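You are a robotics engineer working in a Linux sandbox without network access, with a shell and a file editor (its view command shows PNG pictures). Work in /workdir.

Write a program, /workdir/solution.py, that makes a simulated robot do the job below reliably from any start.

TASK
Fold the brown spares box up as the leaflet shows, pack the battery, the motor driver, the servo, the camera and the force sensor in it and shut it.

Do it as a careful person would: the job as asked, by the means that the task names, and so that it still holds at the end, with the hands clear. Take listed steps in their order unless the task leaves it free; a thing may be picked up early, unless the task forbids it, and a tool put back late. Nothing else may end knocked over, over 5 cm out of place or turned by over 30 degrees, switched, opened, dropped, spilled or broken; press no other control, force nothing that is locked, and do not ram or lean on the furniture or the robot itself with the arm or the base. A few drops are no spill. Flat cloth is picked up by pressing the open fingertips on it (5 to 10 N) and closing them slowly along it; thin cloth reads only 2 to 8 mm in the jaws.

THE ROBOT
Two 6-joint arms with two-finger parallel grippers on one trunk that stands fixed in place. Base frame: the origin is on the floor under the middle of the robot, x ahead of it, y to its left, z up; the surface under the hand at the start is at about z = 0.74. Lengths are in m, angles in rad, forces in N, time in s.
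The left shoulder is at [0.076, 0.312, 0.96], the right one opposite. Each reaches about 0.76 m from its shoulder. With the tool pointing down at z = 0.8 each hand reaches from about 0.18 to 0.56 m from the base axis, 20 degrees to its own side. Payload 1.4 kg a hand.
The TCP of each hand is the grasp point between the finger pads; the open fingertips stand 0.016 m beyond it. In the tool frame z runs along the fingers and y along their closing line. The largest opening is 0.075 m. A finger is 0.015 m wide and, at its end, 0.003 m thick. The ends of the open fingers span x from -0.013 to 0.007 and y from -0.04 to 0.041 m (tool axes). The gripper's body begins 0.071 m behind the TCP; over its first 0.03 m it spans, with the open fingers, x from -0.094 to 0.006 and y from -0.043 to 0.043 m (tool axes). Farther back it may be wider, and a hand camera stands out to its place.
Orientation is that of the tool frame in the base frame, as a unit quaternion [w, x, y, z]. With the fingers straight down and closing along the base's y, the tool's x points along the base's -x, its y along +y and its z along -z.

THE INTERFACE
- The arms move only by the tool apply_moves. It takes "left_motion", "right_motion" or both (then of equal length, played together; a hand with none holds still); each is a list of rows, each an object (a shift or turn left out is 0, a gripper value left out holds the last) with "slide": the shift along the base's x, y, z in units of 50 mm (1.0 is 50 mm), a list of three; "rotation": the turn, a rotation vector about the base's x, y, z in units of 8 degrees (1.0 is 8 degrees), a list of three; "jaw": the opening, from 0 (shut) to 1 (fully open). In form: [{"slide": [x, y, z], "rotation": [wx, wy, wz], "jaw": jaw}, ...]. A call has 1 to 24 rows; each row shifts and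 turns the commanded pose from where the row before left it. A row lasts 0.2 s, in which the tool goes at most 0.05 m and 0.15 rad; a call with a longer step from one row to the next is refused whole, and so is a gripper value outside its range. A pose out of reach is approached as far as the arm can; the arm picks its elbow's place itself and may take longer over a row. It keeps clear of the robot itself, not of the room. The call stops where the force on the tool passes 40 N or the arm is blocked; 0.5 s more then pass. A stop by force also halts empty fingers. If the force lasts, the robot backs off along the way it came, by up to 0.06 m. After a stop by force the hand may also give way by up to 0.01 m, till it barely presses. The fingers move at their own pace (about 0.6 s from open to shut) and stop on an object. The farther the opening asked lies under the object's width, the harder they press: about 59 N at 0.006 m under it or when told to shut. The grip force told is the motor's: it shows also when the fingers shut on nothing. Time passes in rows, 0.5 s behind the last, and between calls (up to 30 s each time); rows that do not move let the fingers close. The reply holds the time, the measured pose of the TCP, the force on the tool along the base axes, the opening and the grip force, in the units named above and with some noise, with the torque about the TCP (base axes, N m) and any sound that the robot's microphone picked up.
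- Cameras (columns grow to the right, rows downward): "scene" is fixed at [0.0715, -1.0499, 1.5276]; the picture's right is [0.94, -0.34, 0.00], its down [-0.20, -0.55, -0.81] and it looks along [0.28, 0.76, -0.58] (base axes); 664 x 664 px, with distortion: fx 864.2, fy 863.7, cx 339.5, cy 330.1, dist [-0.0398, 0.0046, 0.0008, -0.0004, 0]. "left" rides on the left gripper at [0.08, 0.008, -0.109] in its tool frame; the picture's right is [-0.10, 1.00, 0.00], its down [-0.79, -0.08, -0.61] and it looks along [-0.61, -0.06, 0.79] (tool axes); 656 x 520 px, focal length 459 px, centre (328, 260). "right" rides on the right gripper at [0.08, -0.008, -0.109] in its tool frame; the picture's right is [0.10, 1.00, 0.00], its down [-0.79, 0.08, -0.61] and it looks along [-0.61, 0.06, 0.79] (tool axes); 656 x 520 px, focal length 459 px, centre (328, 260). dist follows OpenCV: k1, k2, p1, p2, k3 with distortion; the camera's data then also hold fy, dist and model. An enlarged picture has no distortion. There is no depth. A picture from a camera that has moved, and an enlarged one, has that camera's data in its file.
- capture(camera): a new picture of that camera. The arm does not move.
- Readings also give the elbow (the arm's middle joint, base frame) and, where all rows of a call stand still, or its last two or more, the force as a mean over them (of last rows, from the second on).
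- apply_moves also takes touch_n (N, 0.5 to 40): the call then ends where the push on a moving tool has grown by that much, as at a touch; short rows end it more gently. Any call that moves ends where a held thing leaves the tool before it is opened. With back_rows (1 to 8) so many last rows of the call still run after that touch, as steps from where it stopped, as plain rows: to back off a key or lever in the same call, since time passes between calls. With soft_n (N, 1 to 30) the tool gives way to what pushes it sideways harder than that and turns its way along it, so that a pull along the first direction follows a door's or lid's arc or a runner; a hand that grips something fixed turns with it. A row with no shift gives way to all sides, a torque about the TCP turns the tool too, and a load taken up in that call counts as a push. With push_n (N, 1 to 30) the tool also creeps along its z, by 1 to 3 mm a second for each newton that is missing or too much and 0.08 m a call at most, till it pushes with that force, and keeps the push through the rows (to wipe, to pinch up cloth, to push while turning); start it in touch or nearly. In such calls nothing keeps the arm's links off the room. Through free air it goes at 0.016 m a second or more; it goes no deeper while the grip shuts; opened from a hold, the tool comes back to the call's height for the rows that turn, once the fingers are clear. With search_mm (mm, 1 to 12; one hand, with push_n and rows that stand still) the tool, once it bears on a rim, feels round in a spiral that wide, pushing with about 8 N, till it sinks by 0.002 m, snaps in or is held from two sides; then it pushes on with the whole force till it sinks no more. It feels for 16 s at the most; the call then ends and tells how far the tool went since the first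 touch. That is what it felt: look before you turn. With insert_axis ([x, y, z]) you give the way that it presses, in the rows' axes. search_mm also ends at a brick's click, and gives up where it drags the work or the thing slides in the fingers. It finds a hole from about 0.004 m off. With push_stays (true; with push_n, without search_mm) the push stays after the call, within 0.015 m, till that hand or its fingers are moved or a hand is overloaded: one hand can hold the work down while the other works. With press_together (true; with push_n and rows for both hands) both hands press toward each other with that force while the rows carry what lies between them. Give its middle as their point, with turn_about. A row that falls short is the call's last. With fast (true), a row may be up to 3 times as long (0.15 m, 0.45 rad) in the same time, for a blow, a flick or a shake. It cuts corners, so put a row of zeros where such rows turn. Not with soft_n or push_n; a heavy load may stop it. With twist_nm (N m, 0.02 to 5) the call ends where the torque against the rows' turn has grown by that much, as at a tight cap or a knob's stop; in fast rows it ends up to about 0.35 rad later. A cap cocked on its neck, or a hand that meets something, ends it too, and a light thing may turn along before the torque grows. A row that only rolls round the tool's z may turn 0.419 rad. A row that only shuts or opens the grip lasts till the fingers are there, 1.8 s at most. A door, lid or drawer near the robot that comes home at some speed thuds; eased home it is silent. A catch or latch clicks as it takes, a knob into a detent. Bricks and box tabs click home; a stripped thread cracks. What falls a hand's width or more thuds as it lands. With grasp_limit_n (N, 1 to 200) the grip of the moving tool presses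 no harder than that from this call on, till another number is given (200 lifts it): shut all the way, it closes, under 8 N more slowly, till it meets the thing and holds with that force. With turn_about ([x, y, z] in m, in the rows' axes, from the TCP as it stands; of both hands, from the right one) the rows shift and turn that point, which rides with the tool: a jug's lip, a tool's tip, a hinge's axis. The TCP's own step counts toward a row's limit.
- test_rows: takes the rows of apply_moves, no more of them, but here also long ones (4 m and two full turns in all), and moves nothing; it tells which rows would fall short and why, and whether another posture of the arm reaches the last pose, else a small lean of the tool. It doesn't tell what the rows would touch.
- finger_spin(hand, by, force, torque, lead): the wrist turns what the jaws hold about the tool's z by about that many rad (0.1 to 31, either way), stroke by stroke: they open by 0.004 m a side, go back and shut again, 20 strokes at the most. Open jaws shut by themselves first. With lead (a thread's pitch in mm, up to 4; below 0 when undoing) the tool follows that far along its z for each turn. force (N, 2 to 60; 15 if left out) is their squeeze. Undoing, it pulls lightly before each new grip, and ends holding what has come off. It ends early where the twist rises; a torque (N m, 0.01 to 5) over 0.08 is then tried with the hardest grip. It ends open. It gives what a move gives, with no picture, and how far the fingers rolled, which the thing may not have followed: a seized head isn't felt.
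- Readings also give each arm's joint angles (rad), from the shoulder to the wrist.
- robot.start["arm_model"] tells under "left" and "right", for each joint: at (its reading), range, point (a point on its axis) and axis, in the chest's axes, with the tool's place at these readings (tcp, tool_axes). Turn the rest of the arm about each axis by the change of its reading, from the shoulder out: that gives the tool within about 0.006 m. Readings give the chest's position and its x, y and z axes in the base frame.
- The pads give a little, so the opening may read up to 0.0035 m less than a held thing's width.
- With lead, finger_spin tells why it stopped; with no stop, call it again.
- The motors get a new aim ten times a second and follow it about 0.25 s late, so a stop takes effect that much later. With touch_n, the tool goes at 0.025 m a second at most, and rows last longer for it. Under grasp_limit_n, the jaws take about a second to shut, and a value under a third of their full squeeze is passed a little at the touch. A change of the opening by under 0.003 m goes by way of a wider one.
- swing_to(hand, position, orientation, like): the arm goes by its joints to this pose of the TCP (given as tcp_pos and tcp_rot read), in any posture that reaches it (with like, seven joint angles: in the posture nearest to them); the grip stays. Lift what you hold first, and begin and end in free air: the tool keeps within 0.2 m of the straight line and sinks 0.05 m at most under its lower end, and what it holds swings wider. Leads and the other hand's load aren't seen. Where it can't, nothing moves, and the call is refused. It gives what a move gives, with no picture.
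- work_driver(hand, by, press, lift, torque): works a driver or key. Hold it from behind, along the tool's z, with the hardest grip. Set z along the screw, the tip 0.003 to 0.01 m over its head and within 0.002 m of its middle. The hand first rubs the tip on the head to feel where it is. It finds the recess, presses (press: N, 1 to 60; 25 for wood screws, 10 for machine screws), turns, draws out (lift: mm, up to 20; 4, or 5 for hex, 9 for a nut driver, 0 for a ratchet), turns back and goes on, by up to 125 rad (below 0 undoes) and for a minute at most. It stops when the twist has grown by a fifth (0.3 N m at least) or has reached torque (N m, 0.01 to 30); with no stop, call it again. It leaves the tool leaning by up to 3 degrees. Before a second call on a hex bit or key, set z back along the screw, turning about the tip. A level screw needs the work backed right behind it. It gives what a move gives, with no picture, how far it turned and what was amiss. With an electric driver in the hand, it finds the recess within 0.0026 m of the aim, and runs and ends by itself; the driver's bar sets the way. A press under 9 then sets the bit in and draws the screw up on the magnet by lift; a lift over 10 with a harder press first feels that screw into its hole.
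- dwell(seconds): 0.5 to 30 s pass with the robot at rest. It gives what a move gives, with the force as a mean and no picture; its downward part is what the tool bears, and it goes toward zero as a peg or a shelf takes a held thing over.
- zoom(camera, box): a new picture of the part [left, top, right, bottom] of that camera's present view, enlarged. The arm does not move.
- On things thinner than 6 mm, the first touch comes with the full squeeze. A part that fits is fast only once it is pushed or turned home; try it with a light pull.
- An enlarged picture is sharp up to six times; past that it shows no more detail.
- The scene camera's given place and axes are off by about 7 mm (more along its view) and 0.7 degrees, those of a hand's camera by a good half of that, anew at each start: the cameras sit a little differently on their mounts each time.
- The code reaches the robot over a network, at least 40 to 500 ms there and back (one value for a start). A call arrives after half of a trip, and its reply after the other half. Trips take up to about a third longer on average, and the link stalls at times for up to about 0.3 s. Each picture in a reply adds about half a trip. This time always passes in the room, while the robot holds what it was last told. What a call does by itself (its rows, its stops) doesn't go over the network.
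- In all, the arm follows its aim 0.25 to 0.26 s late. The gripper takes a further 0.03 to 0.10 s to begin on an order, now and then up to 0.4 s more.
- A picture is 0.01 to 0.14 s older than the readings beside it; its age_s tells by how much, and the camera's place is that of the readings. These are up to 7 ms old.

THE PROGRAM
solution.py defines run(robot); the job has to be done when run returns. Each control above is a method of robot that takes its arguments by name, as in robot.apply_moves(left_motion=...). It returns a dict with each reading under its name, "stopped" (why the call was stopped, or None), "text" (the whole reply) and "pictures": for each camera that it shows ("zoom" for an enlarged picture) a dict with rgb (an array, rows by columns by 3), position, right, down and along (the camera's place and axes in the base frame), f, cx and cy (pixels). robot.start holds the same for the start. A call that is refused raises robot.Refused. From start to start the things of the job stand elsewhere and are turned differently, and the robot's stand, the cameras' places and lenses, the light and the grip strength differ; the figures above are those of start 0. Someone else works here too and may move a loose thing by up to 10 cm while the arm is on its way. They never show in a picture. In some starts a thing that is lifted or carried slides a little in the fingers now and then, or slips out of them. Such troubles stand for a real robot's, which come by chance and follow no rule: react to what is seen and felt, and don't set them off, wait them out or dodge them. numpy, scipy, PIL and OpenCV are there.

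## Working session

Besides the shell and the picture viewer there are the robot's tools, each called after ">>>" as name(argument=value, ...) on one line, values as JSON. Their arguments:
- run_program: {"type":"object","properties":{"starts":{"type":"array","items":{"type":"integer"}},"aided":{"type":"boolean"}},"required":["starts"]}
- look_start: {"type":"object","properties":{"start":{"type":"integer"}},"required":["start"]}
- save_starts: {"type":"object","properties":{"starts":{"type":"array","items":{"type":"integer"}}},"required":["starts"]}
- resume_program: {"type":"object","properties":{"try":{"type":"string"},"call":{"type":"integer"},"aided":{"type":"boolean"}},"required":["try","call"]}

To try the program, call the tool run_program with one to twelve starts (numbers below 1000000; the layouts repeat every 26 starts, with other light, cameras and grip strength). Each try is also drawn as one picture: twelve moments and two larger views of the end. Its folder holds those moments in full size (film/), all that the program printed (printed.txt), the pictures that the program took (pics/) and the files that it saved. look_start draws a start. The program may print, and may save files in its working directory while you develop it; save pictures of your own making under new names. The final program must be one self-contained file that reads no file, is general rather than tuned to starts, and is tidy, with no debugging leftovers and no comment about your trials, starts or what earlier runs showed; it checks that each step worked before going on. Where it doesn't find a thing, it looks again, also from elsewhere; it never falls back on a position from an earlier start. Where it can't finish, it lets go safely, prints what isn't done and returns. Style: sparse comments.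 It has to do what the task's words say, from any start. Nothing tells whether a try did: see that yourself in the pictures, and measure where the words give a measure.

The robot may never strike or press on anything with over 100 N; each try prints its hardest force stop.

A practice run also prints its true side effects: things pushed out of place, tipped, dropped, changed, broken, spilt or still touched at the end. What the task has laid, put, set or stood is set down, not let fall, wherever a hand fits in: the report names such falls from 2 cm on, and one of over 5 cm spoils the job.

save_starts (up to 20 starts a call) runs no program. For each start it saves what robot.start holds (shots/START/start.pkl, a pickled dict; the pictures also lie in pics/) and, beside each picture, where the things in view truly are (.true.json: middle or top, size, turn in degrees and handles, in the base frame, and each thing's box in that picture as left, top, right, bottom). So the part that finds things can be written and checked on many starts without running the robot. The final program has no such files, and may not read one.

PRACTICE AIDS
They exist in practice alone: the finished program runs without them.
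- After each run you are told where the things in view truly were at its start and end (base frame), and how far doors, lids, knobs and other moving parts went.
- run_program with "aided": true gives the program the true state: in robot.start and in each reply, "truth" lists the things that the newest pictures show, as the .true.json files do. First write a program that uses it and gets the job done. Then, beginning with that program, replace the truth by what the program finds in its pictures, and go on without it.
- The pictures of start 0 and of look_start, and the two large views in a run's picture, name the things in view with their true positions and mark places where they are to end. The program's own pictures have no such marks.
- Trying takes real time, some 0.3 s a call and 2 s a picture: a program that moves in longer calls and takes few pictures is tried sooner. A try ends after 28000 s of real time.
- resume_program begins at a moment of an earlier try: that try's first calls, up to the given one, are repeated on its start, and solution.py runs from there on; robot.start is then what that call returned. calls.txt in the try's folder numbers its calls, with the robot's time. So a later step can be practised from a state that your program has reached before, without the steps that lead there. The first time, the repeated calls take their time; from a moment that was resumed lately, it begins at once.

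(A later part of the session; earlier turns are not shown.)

>>> run_program(starts=[0,1,2,3,5,6,8,9,10,11], aided=true)

```text
start 0: the program ran to its end; ended at 381 s after 185 calls; force stops 0; side effects: none; picture: runs/074_start0/film.png
truly, at the start (base frame, m): brown spares box middle [0.412, -0.065, 0.741], turned 19.0 degrees; battery middle [0.443, 0.382, 0.749], turned -148.0 degrees; brown spares box inside top [0.411, -0.064, 0.743], turned 19.0 degrees; motor driver middle [0.536, 0.402, 0.749], turned 115.0 degrees; servo middle [0.472, -0.353, 0.75], turned 67.0 degrees; camera middle [0.286, -0.376, 0.75], turned 87.0 degrees; force sensor middle [0.426, 0.291, 0.749], turned -47.0 degrees; brown spares box left side middle [0.302, -0.102, 0.741], turned to 0.0 degrees (shut 90.0, open 0.0); brown spares box left front ear middle [0.338, -0.209, 0.741], turned to -0.0 degrees (shut 90.0, open 0.0); brown spares box left back ear middle [0.267, 0.002, 0.741], turned to 0.0 degrees (shut 90.0, open 0.0); brown spares box front wall middle [0.447, -0.17, 0.741], turned to -0.0 degrees (shut 90.0, open 0.0); brown spares box back wall middle [0.376, 0.04, 0.741], turned to -0.0 degrees (shut 90.0, open 0.0); brown spares box wall top middle [0.456, -0.196, 0.741], turned to -0.0 degrees (shut 90.0, open 0.0); brown spares box inner wall middle [0.464, -0.222, 0.741], turned to 0.0 degrees (shut 90.0, open 0.0); brown spares box right side middle [0.521, -0.028, 0.741], turned to 0.0 degrees (shut 90.0, open 0.0); brown spares box left lid wing middle [0.242, 0.109, 0.741], turned to 0.0 degrees (shut 90.0, open 0.0)
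truly, at the end (base frame, m): brown spares box middle [0.399, 0.03, 0.742], turned 3.0 degrees; battery middle [0.436, 0.464, 0.749], turned 149.0 degrees; brown spares box inside top [0.399, 0.032, 0.743], turned 3.0 degrees; motor driver middle [0.536, 0.402, 0.749], turned 115.0 degrees; servo middle [0.472, -0.353, 0.75], turned 67.0 degrees; camera middle [0.286, -0.376, 0.75], turned 87.0 degrees; force sensor middle [0.338, 0.466, 0.749], turned -149.0 degrees; brown spares box lid flap middle [0.383, 0.347, 0.742], turned to 0.2 degrees (shut 90.0, open 0.0); brown spares box left lid wing middle [0.283, 0.244, 0.742], turned to 0.2 degrees (shut 90.0, open 0.0); brown spares box lid middle [0.388, 0.246, 0.741], turned to 0.0 degrees (shut 90.0, open 0.0); brown spares box left back ear middle [0.297, 0.135, 0.765], turned to -1.2 degrees (shut 90.0, open 0.0); brown spares box right lid wing middle [0.494, 0.254, 0.742], turned to 0.3 degrees (shut 90.0, open 0.0); brown spares box back wall middle [0.393, 0.141, 0.742], turned to -0.0 degrees (shut 90.0, open 0.0); brown spares box inner wall middle [0.407, -0.135, 0.742], turned to -0.0 degrees (shut 90.0, open 0.0); brown spares box left front ear middle [0.308, -0.087, 0.765], turned to -1.2 degrees (shut 90.0, open 0.0); brown spares box wall top middle [0.406, -0.108, 0.742], turned to -0.0 degrees (shut 90.0, open 0.0)
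truly, parts that move: brown spares box left side turns from 90 (shut) to 0 (open) degrees: 0 at the start, 0 to 135.5 on the way, 80.2 at the end; brown spares box left front ear turns from 90 (shut) to 0 (open) degrees: -0 at the start, -3.2 to 0.2 on the way, -1.2 at the end; brown spares box left back ear turns from 90 (shut) to 0 (open) degrees: 0 at the start, -3.3 to 0.4 on the way, -1.2 at the end; brown spares box front wall turns from 90 (shut) to 0 (open) degrees: -0 at the start, -0 to 0.4 on the way, 0.2 at the end; brown spares box back wall turns from 90 (shut) to 0 (open) degrees: -0 at the start, -0.1 to 0.2 on the way, -0 at the end; brown spares box wall top turns from 90 (shut) to 0 (open) degrees: -0 at the start, -0 to -0 on the way, -0 at the end; brown spares box inner wall turns from 90 (shut) to 0 (open) degrees: 0 at the start, 0 to 0 on the way, -0 at the end; brown spares box right side turns from 90 (shut) to 0 (open) degrees: 0 at the start, 0 to 0.3 on the way, 0.3 at the end

start 1: the program ran to its end; ended at 1016 s after 519 calls; force stops 5, the hardest at 49 N; side effects: none; picture: runs/074_start1/film.png
truly, at the start (base frame, m): brown spares box middle [0.545, 0.104, 0.741], turned 17.0 degrees; battery middle [0.515, 0.478, 0.749], turned -34.0 degrees; brown spares box inside top [0.545, 0.106, 0.743], turned 17.0 degrees; motor driver middle [0.658, 0.487, 0.749], turned -159.0 degrees; servo middle [0.411, -0.229, 0.75], turned -115.0 degrees; camera middle [0.488, -0.173, 0.75], turned -130.0 degrees; force sensor middle [0.635, 0.397, 0.749], turned 128.0 degrees; brown spares box lid flap middle [0.451, 0.407, 0.741], turned to 0.0 degrees (shut 90.0, open 0.0); brown spares box left lid wing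 middle [0.379, 0.282, 0.741], turned to 0.0 degrees (shut 90.0, open 0.0); brown spares box lid middle [0.481, 0.31, 0.741], turned to 0.0 degrees (shut 90.0, open 0.0)
truly, at the end (base frame, m): brown spares box middle [0.408, 0.14, 0.742], turned -4.0 degrees; battery middle [0.517, 0.482, 0.749], turned -33.0 degrees; brown spares box inside top [0.408, 0.142, 0.743], turned -4.0 degrees; motor driver middle [0.658, 0.487, 0.749], turned -159.0 degrees; servo middle [0.411, -0.229, 0.75], turned -115.0 degrees; camera middle [0.488, -0.173, 0.75], turned -130.0 degrees; force sensor middle [0.635, 0.397, 0.749], turned 128.0 degrees; brown spares box left lid wing middle [0.318, 0.366, 0.742], turned to 0.7 degrees (shut 90.0, open 0.0); brown spares box left back ear middle [0.342, 0.228, 0.772], turned to 90.5 degrees (shut 90.0, open 0.0); brown spares box lid middle [0.423, 0.356, 0.741], turned to 0.0 degrees (shut 90.0, open 0.0); brown spares box lid flap middle [0.43, 0.457, 0.742], turned to 0.7 degrees (shut 90.0, open 0.0); brown spares box back wall middle [0.416, 0.251, 0.741], turned to -0.0 degrees (shut 90.0, open 0.0); brown spares box left side middle [0.311, 0.147, 0.765], turned to 75.2 degrees (shut 90.0, open 0.0); brown spares box right back ear middle [0.484, 0.218, 0.771], turned to 90.6 degrees (shut 90.0, open 0.0); brown spares box right lid wing middle [0.529, 0.352, 0.742], turned to 0.9 degrees (shut 90.0, open 0.0); brown spares box left front ear middle [0.332, 0.057, 0.772], turned to 79.8 degrees (shut 90.0, open 0.0)
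truly, parts that move: brown spares box lid flap turns from 90 (shut) to 0 (open) degrees: 0 at the start, 0 to 0.8 on the way, 0.7 at the end; brown spares box left lid wing turns from 90 (shut) to 0 (open) degrees: 0 at the start, 0 to 0.7 on the way, 0.7 at the end; brown spares box lid turns from 90 (shut) to 0 (open) degrees: 0 at the start, -0.3 to 0.1 on the way, 0 at the end; brown spares box left back ear turns from 90 (shut) to 0 (open) degrees: 0 at the start, -4.1 to 172 on the way, 90.5 at the end; brown spares box back wall turns from 90 (shut) to 0 (open) degrees: -0 at the start, -0.1 to 1.9 on the way, -0 at the end; brown spares box left side turns from 90 (shut) to 0 (open) degrees: 0 at the start, 0 to 136.4 on the way, 75.2 at the end; brown spares box right lid wing turns from 90 (shut) to 0 (open) degrees: 0 at the start, 0 to 1 on the way, 0.9 at the end; brown spares box left front ear turns from 90 (shut) to 0 (open) degrees: -0 at the start, -4.1 to 129.5 on the way, 79.8 at the end

start 2: the program ran to its end; ended at 981 s after 447 calls; force stops 4, the hardest at 43 N; side effects: none; picture: runs/074_start2/film.png
truly, at the start (base frame, m): brown spares box middle [0.471, -0.113, 0.741], turned -18.0 degrees; battery middle [0.364, 0.109, 0.749], turned -49.0 degrees; brown spares box inside top [0.471, -0.112, 0.743], turned -18.0 degrees; motor driver middle [0.625, 0.243, 0.749], turned 14.0 degrees; servo middle [0.374, -0.364, 0.75], turned -76.0 degrees; camera middle [0.563, -0.426, 0.75], turned 99.0 degrees; force sensor middle [0.663, 0.369, 0.749], turned 91.0 degrees; brown spares box left front ear middle [0.326, -0.184, 0.741], turned to -0.0 degrees (shut 90.0, open 0.0); brown spares box left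 side middle [0.361, -0.077, 0.741], turned to 0.0 degrees (shut 90.0, open 0.0); brown spares box front wall middle [0.436, -0.218, 0.741], turned to -0.0 degrees (shut 90.0, open 0.0); brown spares box wall top middle [0.428, -0.245, 0.741], turned to -0.0 degrees (shut 90.0, open 0.0); brown spares box inner wall middle [0.419, -0.27, 0.741], turned to 0.0 degrees (shut 90.0, open 0.0); brown spares box left back ear middle [0.395, 0.027, 0.741], turned to 0.0 degrees (shut 90.0, open 0.0); brown spares box back wall middle [0.505, -0.008, 0.741], turned to -0.0 degrees (shut 90.0, open 0.0); brown spares box right front ear middle [0.546, -0.256, 0.741], turned to -0.0 degrees (shut 90.0, open 0.0); brown spares box right side middle [0.581, -0.149, 0.741], turned to 0.0 degrees (shut 90.0, open 0.0)
truly, at the end (base frame, m): brown spares box middle [0.384, 0.023, 0.742], turned 4.0 degrees; battery middle [0.373, 0.458, 0.749], turned -29.0 degrees; brown spares box inside top [0.384, 0.025, 0.743], turned 4.0 degrees; motor driver middle [0.538, 0.438, 0.749], turned 2.0 degrees; servo middle [0.374, -0.364, 0.75], turned -76.0 degrees; camera middle [0.563, -0.426, 0.75], turned 99.0 degrees; force sensor middle [0.663, 0.369, 0.749], turned 91.0 degrees; brown spares box lid flap middle [0.364, 0.34, 0.742], turned to 0.9 degrees (shut 90.0, open 0.0); brown spares box left lid wing middle [0.265, 0.236, 0.742], turned to 0.4 degrees (shut 90.0, open 0.0); brown spares box lid middle [0.371, 0.239, 0.741], turned to 0.1 degrees (shut 90.0, open 0.0); brown spares box right lid wing middle [0.474, 0.249, 0.749], turned to 25.4 degrees (shut 90.0, open 0.0); brown spares box left back ear middle [0.315, 0.106, 0.765], turned to 82.4 degrees (shut 90.0, open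 0.0); brown spares box back wall middle [0.377, 0.134, 0.742], turned to -0.1 degrees (shut 90.0, open 0.0); brown spares box right back ear middle [0.444, 0.11, 0.766], turned to 91.0 degrees (shut 90.0, open 0.0); brown spares box wall top middle [0.39, -0.06, 0.79], turned to 80.6 degrees (shut 90.0, open 0.0); brown spares box front wall middle [0.39, -0.063, 0.766], turned to 89.5 degrees (shut 90.0, open 0.0)
truly, parts that move: brown spares box left front ear turns from 90 (shut) to 0 (open) degrees: -0 at the start, -1 to 148.2 on the way, 89.6 at the end; brown spares box left side turns from 90 (shut) to 0 (open) degrees: 0 at the start, 0 to 134.8 on the way, 91.6 at the end; brown spares box front wall turns from 90 (shut) to 0 (open) degrees: -0 at the start, -0.1 to 91 on the way, 89.5 at the end; brown spares box wall top turns from 90 (shut) to 0 (open) degrees: -0 at the start, -0.1 to 91.6 on the way, 80.6 at the end; brown spares box inner wall turns from 90 (shut) to 0 (open) degrees: 0 at the start, 0 to 100.2 on the way, 98.4 at the end; brown spares box left back ear turns from 90 (shut) to 0 (open) degrees: 0 at the start, -1 to 172 on the way, 82.4 at the end; brown spares box back wall turns from 90 (shut) to 0 (open) degrees: -0 at the start, -0.6 to 0.2 on the way, -0.1 at the end; brown spares box right front ear turns from 90 (shut) to 0 (open) degrees: -0 at the start, -7 to 146 on the way, 89.6 at the end

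start 3: the program ran to its end; ended at 347 s after 154 calls; force stops 0; side effects: none; picture: runs/074_start3/film.png
truly, at the start (base frame, m): brown spares box middle [0.538, -0.122, 0.741], turned 37.0 degrees; battery middle [0.425, 0.28, 0.749], turned 21.0 degrees; brown spares box inside top [0.537, -0.12, 0.743], turned 37.0 degrees; motor driver middle [0.615, 0.308, 0.749], turned 154.0 degrees; servo middle [0.366, -0.368, 0.75], turned -116.0 degrees; camera middle [0.355, -0.26, 0.75], turned -77.0 degrees; force sensor middle [0.669, 0.179, 0.749], turned 52.0 degrees; brown spares box left back ear middle [0.38, -0.104, 0.741], turned to 0.0 degrees (shut 90.0, open 0.0); brown spares box left side middle [0.446, -0.192, 0.741], turned to 0.0 degrees (shut 90.0, open 0.0); brown spares box left lid wing middle [0.321, -0.011, 0.741], turned to 0.0 degrees (shut 90.0, open 0.0); brown spares box back wall middle [0.471, -0.033, 0.741], turned to -0.0 degrees (shut 90.0, open 0.0); brown spares box left front ear middle [0.514, -0.281, 0.741], turned to -0.0 degrees (shut 90.0, open 0.0); brown spares box lid middle [0.408, 0.051, 0.741], turned to 0.0 degrees (shut 90.0, open 0.0); brown spares box front wall middle [0.605, -0.21, 0.741], turned to -0.0 degrees (shut 90.0, open 0.0); brown spares box wall top middle [0.622, -0.232, 0.741], turned to -0.0 degrees (shut 90.0, open 0.0); brown spares box inner wall middle [0.638, -0.253, 0.741], turned to 0.0 degrees (shut 90.0, open 0.0)
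truly, at the end (base frame, m): brown spares box middle [0.44, 0.034, 0.742], turned 5.0 degrees; brown spares box inside top [0.44, 0.036, 0.743], turned 5.0 degrees; motor driver middle [0.615, 0.308, 0.749], turned 154.0 degrees; servo middle [0.366, -0.368, 0.75], turned -116.0 degrees; camera middle [0.355, -0.26, 0.75], turned -77.0 degrees; force sensor middle [0.669, 0.179, 0.749], turned 52.0 degrees; brown spares box left lid wing middle [0.317, 0.245, 0.742], turned to 0.7 degrees (shut 90.0, open 0.0); brown spares box lid middle [0.422, 0.25, 0.741], turned to 0.0 degrees (shut 90.0, open 0.0); brown spares box left back ear middle [0.335, 0.137, 0.765], turned to -0.9 degrees (shut 90.0, open 0.0); brown spares box back wall middle [0.431, 0.145, 0.741], turned to -0.0 degrees (shut 90.0, open 0.0); brown spares box left front ear middle [0.353, -0.085, 0.765], turned to -0.8 degrees (shut 90.0, open 0.0); brown spares box inner wall middle [0.453, -0.13, 0.742], turned to -0.0 degrees (shut 90.0, open 0.0); brown spares box wall top middle [0.451, -0.103, 0.742], turned to -0.1 degrees (shut 90.0, open 0.0); brown spares box front wall middle [0.449, -0.076, 0.742], turned to 0.3 degrees (shut 90.0, open 0.0); brown spares box left side middle [0.345, 0.027, 0.765], turned to 80.8 degrees (shut 90.0, open 0.0)
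truly, parts that move: brown spares box left back ear turns from 90 (shut) to 0 (open) degrees: 0 at the start, -4.1 to 0.3 on the way, -0.9 at the end; brown spares box left side turns from 90 (shut) to 0 (open) degrees: 0 at the start, 0 to 136.5 on the way, 80.8 at the end; brown spares box left lid wing turns from 90 (shut) to 0 (open) degrees: 0 at the start, 0 to 0.7 on the way, 0.7 at the end; brown spares box back wall turns from 90 (shut) to 0 (open) degrees: -0 at the start, -0 to 0.1 on the way, -0 at the end; brown spares box left front ear turns from 90 (shut) to 0 (open) degrees: -0 at the start, -4.1 to -0 on the way, -0.8 at the end; brown spares box lid turns from 90 (shut) to 0 (open) degrees: 0 at the start, -0.1 to 0 on the way, 0 at the end; brown spares box front wall turns from 90 (shut) to 0 (open) degrees: -0 at the start, -0 to 1.1 on the way, 0.3 at the end; brown spares box wall top turns from 90 (shut) to 0 (open) degrees: -0 at the start, -0.1 to -0 on the way, -0.1 at the end

start 5: the program ran to its end; ended at 1254 s after 512 calls; force stops 4, the hardest at 40 N; side effects: none; picture: runs/074_start5/film.png
truly, at the start (base frame, m): brown spares box middle [0.417, 0.04, 0.741], turned -167.0 degrees; battery middle [0.638, 0.213, 0.749], turned -47.0 degrees; brown spares box inside top [0.417, 0.038, 0.743], turned -167.0 degrees; motor driver middle [0.53, 0.43, 0.749], turned 95.0 degrees; servo middle [0.284, -0.336, 0.75], turned 121.0 degrees; camera middle [0.278, -0.207, 0.75], turned 38.0 degrees; force sensor middle [0.37, 0.374, 0.749], turned -64.0 degrees; brown spares box right side middle [0.304, 0.014, 0.741], turned to 0.0 degrees (shut 90.0, open 0.0); brown spares box right back ear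 middle [0.328, -0.093, 0.741], turned to 0.0 degrees (shut 90.0, open 0.0); brown spares box right front ear middle [0.279, 0.124, 0.741], turned to -0.0 degrees (shut 90.0, open 0.0); brown spares box back wall middle [0.441, -0.068, 0.741], turned to -0.0 degrees (shut 90.0, open 0.0); brown spares box right lid wing middle [0.362, -0.197, 0.741], turned to 0.0 degrees (shut 90.0, open 0.0); brown spares box lid middle [0.465, -0.171, 0.741], turned to 0.0 degrees (shut 90.0, open 0.0); brown spares box front wall middle [0.392, 0.148, 0.741], turned to -0.0 degrees (shut 90.0, open 0.0); brown spares box wall top middle [0.386, 0.175, 0.741], turned to -0.0 degrees (shut 90.0, open 0.0); brown spares box inner wall middle [0.38, 0.201, 0.741], turned to 0.0 degrees (shut 90.0, open 0.0)
truly, at the end (base frame, m): brown spares box middle [0.383, 0.072, 0.742], turned -179.0 degrees; battery middle [0.638, 0.213, 0.749], turned -47.0 degrees; brown spares box inside top [0.383, 0.071, 0.743], turned -179.0 degrees; motor driver middle [0.53, 0.43, 0.749], turned 95.0 degrees; servo middle [0.284, -0.336, 0.75], turned 121.0 degrees; camera middle [0.503, -0.331, 0.75], turned 0.0 degrees; brown spares box lid middle [0.387, -0.144, 0.741], turned to 0.0 degrees (shut 90.0, open 0.0); brown spares box right lid wing middle [0.304, -0.149, 0.76], turned to 101.5 degrees (shut 90.0, open 0.0); brown spares box left lid wing middle [0.471, -0.145, 0.76], turned to 100.6 degrees (shut 90.0, open 0.0); brown spares box lid flap middle [0.389, -0.245, 0.742], turned to 0.9 degrees (shut 90.0, open 0.0); brown spares box back wall middle [0.385, -0.038, 0.742], turned to -0.0 degrees (shut 90.0, open 0.0); brown spares box right back ear middle [0.32, -0.012, 0.766], turned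 to 90.3 degrees (shut 90.0, open 0.0); brown spares box left back ear middle [0.45, -0.008, 0.766], turned to 92.4 degrees (shut 90.0, open 0.0); brown spares box right side middle [0.291, 0.071, 0.766], turned to 88.7 degrees (shut 90.0, open 0.0); brown spares box left side middle [0.475, 0.074, 0.766], turned to 88.7 degrees (shut 90.0, open 0.0); brown spares box wall top middle [0.382, 0.156, 0.79], turned to 80.2 degrees (shut 90.0, open 0.0)
truly, parts that move: brown spares box right side turns from 90 (shut) to 0 (open) degrees: 0 at the start, 0 to 136.9 on the way, 88.7 at the end; brown spares box right back ear turns from 90 (shut) to 0 (open) degrees: 0 at the start, -5.3 to 172 on the way, 90.3 at the end; brown spares box right front ear turns from 90 (shut) to 0 (open) degrees: -0 at the start, -0.6 to 106.9 on the way, 89.6 at the end; brown spares box back wall turns from 90 (shut) to 0 (open) degrees: -0 at the start, -0.6 to 0.3 on the way, -0 at the end; brown spares box right lid wing turns from 90 (shut) to 0 (open) degrees: 0 at the start, 0 to 172 on the way, 101.5 at the end; brown spares box lid turns from 90 (shut) to 0 (open) degrees: 0 at the start, -0.2 to 0.5 on the way, 0 at the end; brown spares box front wall turns from 90 (shut) to 0 (open) degrees: -0 at the start, -1.1 to 92.4 on the way, 89.5 at the end; brown spares box wall top turns from 90 (shut) to 0 (open) degrees: -0 at the start, -0.1 to 81.3 on the way, 80.2 at the end

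start 6: the program ran to its end; ended at 336 s after 145 calls; force stops 0; side effects: none; picture: runs/074_start6/film.png
truly, at the start (base frame, m): brown spares box middle [0.493, -0.056, 0.741], turned 5.0 degrees; battery middle [0.562, 0.362, 0.749], turned 32.0 degrees; brown spares box inside top [0.493, -0.054, 0.743], turned 5.0 degrees; motor driver middle [0.703, 0.38, 0.749], turned 8.0 degrees; servo middle [0.323, -0.168, 0.75], turned 46.0 degrees; camera middle [0.313, -0.285, 0.75], turned -98.0 degrees; force sensor middle [0.356, 0.337, 0.749], turned 55.0 degrees; brown spares box left side middle [0.378, -0.065, 0.741], turned to 0.0 degrees (shut 90.0, open 0.0); brown spares box left front ear middle [0.387, -0.177, 0.741], turned to -0.0 degrees (shut 90.0, open 0.0); brown spares box left back ear middle [0.369, 0.044, 0.741], turned to 0.0 degrees (shut 90.0, open 0.0); brown spares box front wall middle [0.502, -0.166, 0.741], turned to -0.0 degrees (shut 90.0, open 0.0); brown spares box wall top middle [0.505, -0.193, 0.741], turned to -0.0 degrees (shut 90.0, open 0.0); brown spares box back wall middle [0.484, 0.055, 0.741], turned to -0.0 degrees (shut 90.0, open 0.0); brown spares box left lid wing middle [0.369, 0.154, 0.741], turned to 0.0 degrees (shut 90.0, open 0.0); brown spares box inner wall middle [0.507, -0.22, 0.741], turned to 0.0 degrees (shut 90.0, open 0.0); brown spares box lid flap middle [0.466, 0.26, 0.741], turned to 0.0 degrees (shut 90.0, open 0.0)
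truly, at the end (base frame, m): brown spares box middle [0.434, 0.035, 0.741], turned 4.0 degrees; battery middle [0.562, 0.362, 0.749], turned 32.0 degrees; brown spares box inside top [0.434, 0.037, 0.743], turned 4.0 degrees; motor driver middle [0.703, 0.38, 0.749], turned 8.0 degrees; servo middle [0.408, -0.276, 0.75], turned 1.0 degrees; camera middle [0.313, -0.285, 0.75], turned -98.0 degrees; force sensor middle [0.366, 0.457, 0.749], turned 99.0 degrees; brown spares box lid flap middle [0.41, 0.352, 0.742], turned to 0.3 degrees (shut 90.0, open 0.0); brown spares box left lid wing middle [0.312, 0.246, 0.742], turned to 0.3 degrees (shut 90.0, open 0.0); brown spares box lid middle [0.418, 0.251, 0.742], turned to -0.0 degrees (shut 90.0, open 0.0); brown spares box left back ear middle [0.326, 0.138, 0.764], turned to 0.3 degrees (shut 90.0, open 0.0); brown spares box right lid wing middle [0.523, 0.262, 0.742], turned to 0.2 degrees (shut 90.0, open 0.0); brown spares box back wall middle [0.426, 0.146, 0.742], turned to 0.0 degrees (shut 90.0, open 0.0); brown spares box left front ear middle [0.342, -0.084, 0.764], turned to 0.0 degrees (shut 90.0, open 0.0); brown spares box inner wall middle [0.446, -0.129, 0.742], turned to -0.0 degrees (shut 90.0, open 0.0); brown spares box wall top middle [0.444, -0.102, 0.742], turned to -0.0 degrees (shut 90.0, open 0.0)
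truly, parts that move: brown spares box left side turns from 90 (shut) to 0 (open) degrees: 0 at the start, 0 to 118.2 on the way, 67.9 at the end; brown spares box left front ear turns from 90 (shut) to 0 (open) degrees: -0 at the start, -0 to -0 on the way, 0 at the end; brown spares box left back ear turns from 90 (shut) to 0 (open) degrees: 0 at the start, 0 to 0.4 on the way, 0.3 at the end; brown spares box front wall turns from 90 (shut) to 0 (open) degrees: -0 at the start, -0 to 0.5 on the way, 0.2 at the end; brown spares box wall top turns from 90 (shut) to 0 (open) degrees: -0 at the start, -0 to -0 on the way, -0 at the end; brown spares box back wall turns from 90 (shut) to 0 (open) degrees: -0 at the start, -0 to 0.2 on the way, 0 at the end; brown spares box left lid wing turns from 90 (shut) to 0 (open) degrees: 0 at the start, 0 to 0.3 on the way, 0.3 at the end; brown spares box inner wall turns from 90 (shut) to 0 (open) degrees: 0 at the start, 0 to 0 on the way, -0 at the end

start 8: the program ran to its end; ended at 491 s after 191 calls; force stops 0; side effects: none; picture: runs/074_start8/film.png
truly, at the start (base frame, m): brown spares box middle [0.458, 0.011, 0.741], turned 12.0 degrees; battery middle [0.361, 0.413, 0.749], turned 129.0 degrees; brown spares box inside top [0.458, 0.013, 0.743], turned 12.0 degrees; motor driver middle [0.624, 0.203, 0.749], turned 121.0 degrees; servo middle [0.35, -0.261, 0.75], turned 132.0 degrees; camera middle [0.512, -0.279, 0.75], turned -151.0 degrees; force sensor middle [0.483, 0.374, 0.749], turned -61.0 degrees; brown spares box left front ear middle [0.368, -0.123, 0.741], turned to -0.0 degrees (shut 90.0, open 0.0); brown spares box left side middle [0.345, -0.013, 0.741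], turned to 0.0 degrees (shut 90.0, open 0.0); brown spares box left back ear middle [0.322, 0.095, 0.741], turned to 0.0 degrees (shut 90.0, open 0.0); brown spares box left lid wing middle [0.31, 0.204, 0.741], turned to 0.0 degrees (shut 90.0, open 0.0); brown spares box front wall middle [0.481, -0.097, 0.741], turned to -0.0 degrees (shut 90.0, open 0.0); brown spares box wall top middle [0.487, -0.124, 0.741], turned to -0.0 degrees (shut 90.0, open 0.0); brown spares box inner wall middle [0.492, -0.15, 0.741], turned to 0.0 degrees (shut 90.0, open 0.0); brown spares box back wall middle [0.435, 0.119, 0.741], turned to -0.0 degrees (shut 90.0, open 0.0); brown spares box lid middle [0.413, 0.223, 0.741], turned to 0.0 degrees (shut 90.0, open 0.0)
truly, at the end (base frame, m): brown spares box middle [0.399, 0.03, 0.741], turned 3.0 degrees; battery middle [0.357, 0.464, 0.749], turned 180.0 degrees; brown spares box inside top [0.399, 0.031, 0.743], turned 3.0 degrees; motor driver middle [0.624, 0.203, 0.749], turned 121.0 degrees; servo middle [0.35, -0.261, 0.75], turned 132.0 degrees; camera middle [0.512, -0.279, 0.75], turned -151.0 degrees; brown spares box lid flap middle [0.38, 0.346, 0.742], turned to 0.3 degrees (shut 90.0, open 0.0); brown spares box left lid wing middle [0.281, 0.242, 0.742], turned to 0.3 degrees (shut 90.0, open 0.0); brown spares box lid middle [0.386, 0.245, 0.741], turned to 0.0 degrees (shut 90.0, open 0.0); brown spares box right lid wing middle [0.492, 0.255, 0.742], turned to 0.3 degrees (shut 90.0, open 0.0); brown spares box back wall middle [0.393, 0.14, 0.741], turned to -0.0 degrees (shut 90.0, open 0.0); brown spares box inner wall middle [0.409, -0.135, 0.742], turned to -0.0 degrees (shut 90.0, open 0.0); brown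 spares box left front ear middle [0.31, -0.088, 0.765], turned to -0.8 degrees (shut 90.0, open 0.0); brown spares box wall top middle [0.408, -0.108, 0.742], turned to -0.0 degrees (shut 90.0, open 0.0); brown spares box right back ear middle [0.508, 0.147, 0.742], turned to 0.3 degrees (shut 90.0, open 0.0); brown spares box front wall middle [0.406, -0.081, 0.742], turned to 0.2 degrees (shut 90.0, open 0.0)
truly, parts that move: brown spares box left front ear turns from 90 (shut) to 0 (open) degrees: -0 at the start, -4.2 to 0.1 on the way, -0.8 at the end; brown spares box left side turns from 90 (shut) to 0 (open) degrees: 0 at the start, 0 to 136.3 on the way, 79.4 at the end; brown spares box left back ear turns from 90 (shut) to 0 (open) degrees: 0 at the start, -4.2 to 0.1 on the way, -0.8 at the end; brown spares box left lid wing turns from 90 (shut) to 0 (open) degrees: 0 at the start, 0 to 0.3 on the way, 0.3 at the end; brown spares box front wall turns from 90 (shut) to 0 (open) degrees: -0 at the start, -0 to 0.4 on the way, 0.2 at the end; brown spares box wall top turns from 90 (shut) to 0 (open) degrees: -0 at the start, -0 to -0 on the way, -0 at the end; brown spares box inner wall turns from 90 (shut) to 0 (open) degrees: 0 at the start, 0 to 0 on the way, -0 at the end; brown spares box back wall turns from 90 (shut) to 0 (open) degrees: -0 at the start, -0.1 to 0.1 on the way, -0 at the end

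start 9: the program ran to its end; ended at 403 s after 167 calls; force stops 1, the hardest at 40 N; side effects: none; picture: runs/074_start9/film.png
truly, at the start (base frame, m): brown spares box middle [0.382, 0.043, 0.741], turned 6.0 degrees; brown spares box inside top [0.381, 0.045, 0.743], turned 6.0 degrees; motor driver middle [0.209, 0.203, 0.749], turned 73.0 degrees; servo middle [0.228, -0.105, 0.75], turned -87.0 degrees; camera middle [0.234, -0.226, 0.75], turned 179.0 degrees; force sensor middle [0.52, 0.401, 0.749], turned -164.0 degrees; brown spares box left side middle [0.267, 0.03, 0.741], turned to 0.0 degrees (shut 90.0, open 0.0); brown spares box left front ear middle [0.279, -0.081, 0.741], turned to -0.0 degrees (shut 90.0, open 0.0); brown spares box left back ear middle [0.254, 0.14, 0.741], turned to 0.0 degrees (shut 90.0, open 0.0); brown spares box front wall middle [0.394, -0.067, 0.741], turned to -0.0 degrees (shut 90.0, open 0.0); brown spares box wall top middle [0.397, -0.094, 0.741], turned to -0.0 degrees (shut 90.0, open 0.0); brown spares box back wall middle [0.369, 0.154, 0.741], turned to -0.0 degrees (shut 90.0, open 0.0); brown spares box lid middle [0.357, 0.258, 0.741], turned to 0.0 degrees (shut 90.0, open 0.0); brown spares box inner wall middle [0.4, -0.121, 0.741], turned to 0.0 degrees (shut 90.0, open 0.0); brown spares box left lid wing middle [0.252, 0.25, 0.741], turned to 0.0 degrees (shut 90.0, open 0.0); brown spares box lid flap middle [0.346, 0.359, 0.741], turned to 0.0 degrees (shut 90.0, open 0.0)
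truly, at the end (base frame, m): brown spares box middle [0.41, 0.063, 0.741], turned 5.0 degrees; brown spares box inside top [0.41, 0.064, 0.743], turned 5.0 degrees; motor driver middle [0.361, 0.497, 0.749], turned 29.0 degrees; servo middle [0.45, -0.222, 0.75], turned -179.0 degrees; camera middle [0.234, -0.226, 0.75], turned 179.0 degrees; force sensor middle [0.52, 0.401, 0.749], turned -164.0 degrees; brown spares box lid flap middle [0.382, 0.379, 0.742], turned to 0.1 degrees (shut 90.0, open 0.0); brown spares box left lid wing middle [0.285, 0.272, 0.742], turned to 0.3 degrees (shut 90.0, open 0.0); brown spares box lid middle [0.391, 0.278, 0.742], turned to -0.0 degrees (shut 90.0, open 0.0); brown spares box left back ear middle [0.305, 0.164, 0.765], turned to -0.3 degrees (shut 90.0, open 0.0); socket middle [0.49, -0.571, 0.974], turned -92.0 degrees; brown spares box right lid wing middle [0.496, 0.291, 0.742], turned to 0.2 degrees (shut 90.0, open 0.0); brown spares box back wall middle [0.4, 0.173, 0.742], turned to 0.0 degrees (shut 90.0, open 0.0); brown spares box right back ear middle [0.515, 0.183, 0.742], turned to 0.3 degrees (shut 90.0, open 0.0); brown spares box left front ear middle [0.324, -0.058, 0.765], turned to -0.3 degrees (shut 90.0, open 0.0); brown spares box inner wall middle [0.424, -0.102, 0.742], turned to -0.0 degrees (shut 90.0, open 0.0)
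truly, parts that move: brown spares box left side turns from 90 (shut) to 0 (open) degrees: 0 at the start, 0 to 135.5 on the way, 80 at the end; brown spares box left front ear turns from 90 (shut) to 0 (open) degrees: -0 at the start, -2.3 to -0 on the way, -0.3 at the end; brown spares box left back ear turns from 90 (shut) to 0 (open) degrees: 0 at the start, -2.3 to 0.1 on the way, -0.3 at the end; brown spares box front wall turns from 90 (shut) to 0 (open) degrees: -0 at the start, -0 to 0.8 on the way, 0.2 at the end; brown spares box wall top turns from 90 (shut) to 0 (open) degrees: -0 at the start, -0.1 to -0 on the way, -0.1 at the end; brown spares box back wall turns from 90 (shut) to 0 (open) degrees: -0 at the start, -0 to 0.1 on the way, 0 at the end; brown spares box lid turns from 90 (shut) to 0 (open) degrees: 0 at the start, -0.2 to 0 on the way, -0 at the end; brown spares box inner wall turns from 90 (shut) to 0 (open) degrees: 0 at the start, 0 to 0 on the way, -0 at the end

start 10: the program ran to its end; ended at 641 s after 326 calls; force stops 1, the hardest at 40 N; side effects: none; picture: runs/074_start10/film.png
truly, at the start (base frame, m): brown spares box middle [0.488, -0.067, 0.741], turned -10.0 degrees; battery middle [0.377, 0.331, 0.749], turned 14.0 degrees; motor driver middle [0.647, 0.394, 0.749], turned -5.0 degrees; servo middle [0.356, -0.32, 0.75], turned -7.0 degrees; camera middle [0.499, -0.322, 0.75], turned -155.0 degrees; force sensor middle [0.727, 0.311, 0.749], turned 101.0 degrees; brown spares box inner wall middle [0.461, -0.23, 0.741], turned to 0.0 degrees (shut 90.0, open 0.0); brown spares box left front ear middle [0.355, -0.159, 0.741], turned to -0.0 degrees (shut 90.0, open 0.0); brown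 spares box wall top middle [0.465, -0.203, 0.741], turned to -0.0 degrees (shut 90.0, open 0.0); brown spares box front wall middle [0.47, -0.176, 0.741], turned to -0.0 degrees (shut 90.0, open 0.0)
truly, at the end (base frame, m): brown spares box middle [0.388, 0.007, 0.742], turned -2.0 degrees; battery middle [0.385, 0.46, 0.749], turned 0.0 degrees; brown spares box inside top [0.388, 0.008, 0.743], turned -2.0 degrees; motor driver middle [0.647, 0.394, 0.749], turned -5.0 degrees; servo middle [0.356, -0.32, 0.75], turned -7.0 degrees; camera middle [0.499, -0.322, 0.75], turned -155.0 degrees; force sensor middle [0.727, 0.311, 0.749], turned 101.0 degrees; brown spares box lid flap middle [0.399, 0.324, 0.742], turned to 0.2 degrees (shut 90.0, open 0.0); brown spares box left lid wing middle [0.29, 0.23, 0.742], turned to 0.4 degrees (shut 90.0, open 0.0); brown spares box lid middle [0.396, 0.223, 0.741], turned to 0.1 degrees (shut 90.0, open 0.0); brown spares box inner wall middle [0.382, -0.158, 0.743], turned to -1.0 degrees (shut 90.0, open 0.0); brown spares box wall top middle [0.383, -0.131, 0.742], turned to 3.6 degrees (shut 90.0, open 0.0); brown spares box left back ear middle [0.32, 0.092, 0.771], turned to 89.9 degrees (shut 90.0, open 0.0); brown spares box right lid wing middle [0.501, 0.222, 0.742], turned to 0.3 degrees (shut 90.0, open 0.0); brown spares box left front ear middle [0.315, -0.079, 0.772], turned to 79.5 degrees (shut 90.0, open 0.0); brown spares box back wall middle [0.392, 0.117, 0.742], turned to -0.1 degrees (shut 90.0, open 0.0)
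truly, parts that move: brown spares box inner wall turns from 90 (shut) to 0 (open) degrees: 0 at the start, -1.1 to 1 on the way, -1 at the end; brown spares box left front ear turns from 90 (shut) to 0 (open) degrees: -0 at the start, -4.2 to 143.3 on the way, 79.5 at the end; brown spares box wall top turns from 90 (shut) to 0 (open) degrees: -0 at the start, -0.1 to 3.6 on the way, 3.6 at the end; brown spares box front wall turns from 90 (shut) to 0 (open) degrees: -0 at the start, -0.2 to 0.6 on the way, 0 at the end; brown spares box left lid wing turns from 90 (shut) to 0 (open) degrees: 0 at the start, 0 to 0.6 on the way, 0.4 at the end; brown spares box left back ear turns from 90 (shut) to 0 (open) degrees: 0 at the start, -4.2 to 172.1 on the way, 89.9 at the end; brown spares box left side turns from 90 (shut) to 0 (open) degrees: 0 at the start, 0 to 136.2 on the way, 76.3 at the end; brown spares box lid flap turns from 90 (shut) to 0 (open) degrees: 0 at the start, 0 to 0.3 on the way, 0.2 at the end

start 11: the program ran to its end; ended at 361 s after 134 calls; force stops 2, the hardest at 40 N; side effects: none; picture: runs/074_start11/film.png
truly, at the start (base frame, m): brown spares box middle [0.404, 0.109, 0.741], turned -8.0 degrees; battery middle [0.535, 0.482, 0.749], turned -136.0 degrees; brown spares box inside top [0.404, 0.111, 0.743], turned -8.0 degrees; motor driver middle [0.654, 0.443, 0.749], turned 128.0 degrees; servo middle [0.401, -0.208, 0.75], turned 82.0 degrees; camera middle [0.492, -0.148, 0.75], turned 75.0 degrees; force sensor middle [0.388, 0.479, 0.749], turned -84.0 degrees; brown spares box left front ear middle [0.274, 0.014, 0.741], turned to -0.0 degrees (shut 90.0, open 0.0); brown spares box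 inner wall middle [0.381, -0.054, 0.741], turned to 0.0 degrees (shut 90.0, open 0.0); brown spares box wall top middle [0.384, -0.027, 0.741], turned to -0.0 degrees (shut 90.0, open 0.0); brown spares box front wall middle [0.388, 0.0, 0.741], turned to -0.0 degrees (shut 90.0, open 0.0); brown spares box left side middle [0.289, 0.126, 0.741], turned to 0.0 degrees (shut 90.0, open 0.0); brown spares box right front ear middle [0.502, -0.018, 0.741], turned to -0.0 degrees (shut 90.0, open 0.0); brown spares box left back ear middle [0.305, 0.235, 0.741], turned to 0.0 degrees (shut 90.0, open 0.0); brown spares box right side middle [0.518, 0.093, 0.741], turned to 0.0 degrees (shut 90.0, open 0.0); brown spares box lid flap middle [0.448, 0.424, 0.741], turned to 0.0 degrees (shut 90.0, open 0.0)
truly, at the end (base frame, m): brown spares box middle [0.444, 0.084, 0.741], turned 1.0 degrees; brown spares box inside top [0.444, 0.085, 0.743], turned 1.0 degrees; servo middle [0.401, -0.208, 0.75], turned 82.0 degrees; camera middle [0.523, -0.161, 0.75], turned -90.0 degrees; brown spares box left lid wing middle [0.334, 0.301, 0.742], turned to 0.4 degrees (shut 90.0, open 0.0); brown spares box lid flap middle [0.437, 0.401, 0.742], turned to 0.2 degrees (shut 90.0, open 0.0); brown spares box left back ear middle [0.345, 0.192, 0.765], turned to -0.9 degrees (shut 90.0, open 0.0); brown spares box lid middle [0.439, 0.3, 0.741], turned to -0.0 degrees (shut 90.0, open 0.0); brown spares box back wall middle [0.441, 0.194, 0.741], turned to 0.0 degrees (shut 90.0, open 0.0); brown spares box left side middle [0.348, 0.082, 0.765], turned to 79.7 degrees (shut 90.0, open 0.0); brown spares box right back ear middle [0.557, 0.196, 0.742], turned to 0.3 degrees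 (shut 90.0, open 0.0); brown spares box inner wall middle [0.447, -0.082, 0.742], turned to -0.0 degrees (shut 90.0, open 0.0); brown spares box left front ear middle [0.35, -0.031, 0.765], turned to -0.9 degrees (shut 90.0, open 0.0); brown spares box wall top middle [0.447, -0.055, 0.742], turned to -0.1 degrees (shut 90.0, open 0.0); brown spares box front wall middle [0.446, -0.027, 0.742], turned to 0.2 degrees (shut 90.0, open 0.0); brown spares box right side middle [0.559, 0.086, 0.742], turned to 0.3 degrees (shut 90.0, open 0.0)
truly, parts that move: brown spares box left front ear turns from 90 (shut) to 0 (open) degrees: -0 at the start, -1.1 to 0.1 on the way, -0.9 at the end; brown spares box inner wall turns from 90 (shut) to 0 (open) degrees: 0 at the start, 0 to 0 on the way, -0 at the end; brown spares box wall top turns from 90 (shut) to 0 (open) degrees: -0 at the start, -0.1 to -0 on the way, -0.1 at the end; brown spares box front wall turns from 90 (shut) to 0 (open) degrees: -0 at the start, -0 to 0.4 on the way, 0.2 at the end; brown spares box left side turns from 90 (shut) to 0 (open) degrees: 0 at the start, 0 to 134.8 on the way, 79.7 at the end; brown spares box right front ear turns from 90 (shut) to 0 (open) degrees: -0 at the start, -0 to 0.3 on the way, 0.3 at the end; brown spares box left back ear turns from 90 (shut) to 0 (open) degrees: 0 at the start, -1.2 to 0.1 on the way, -0.9 at the end; brown spares box right side turns from 90 (shut) to 0 (open) degrees: 0 at the start, 0 to 0.3 on the way, 0.3 at the end
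```

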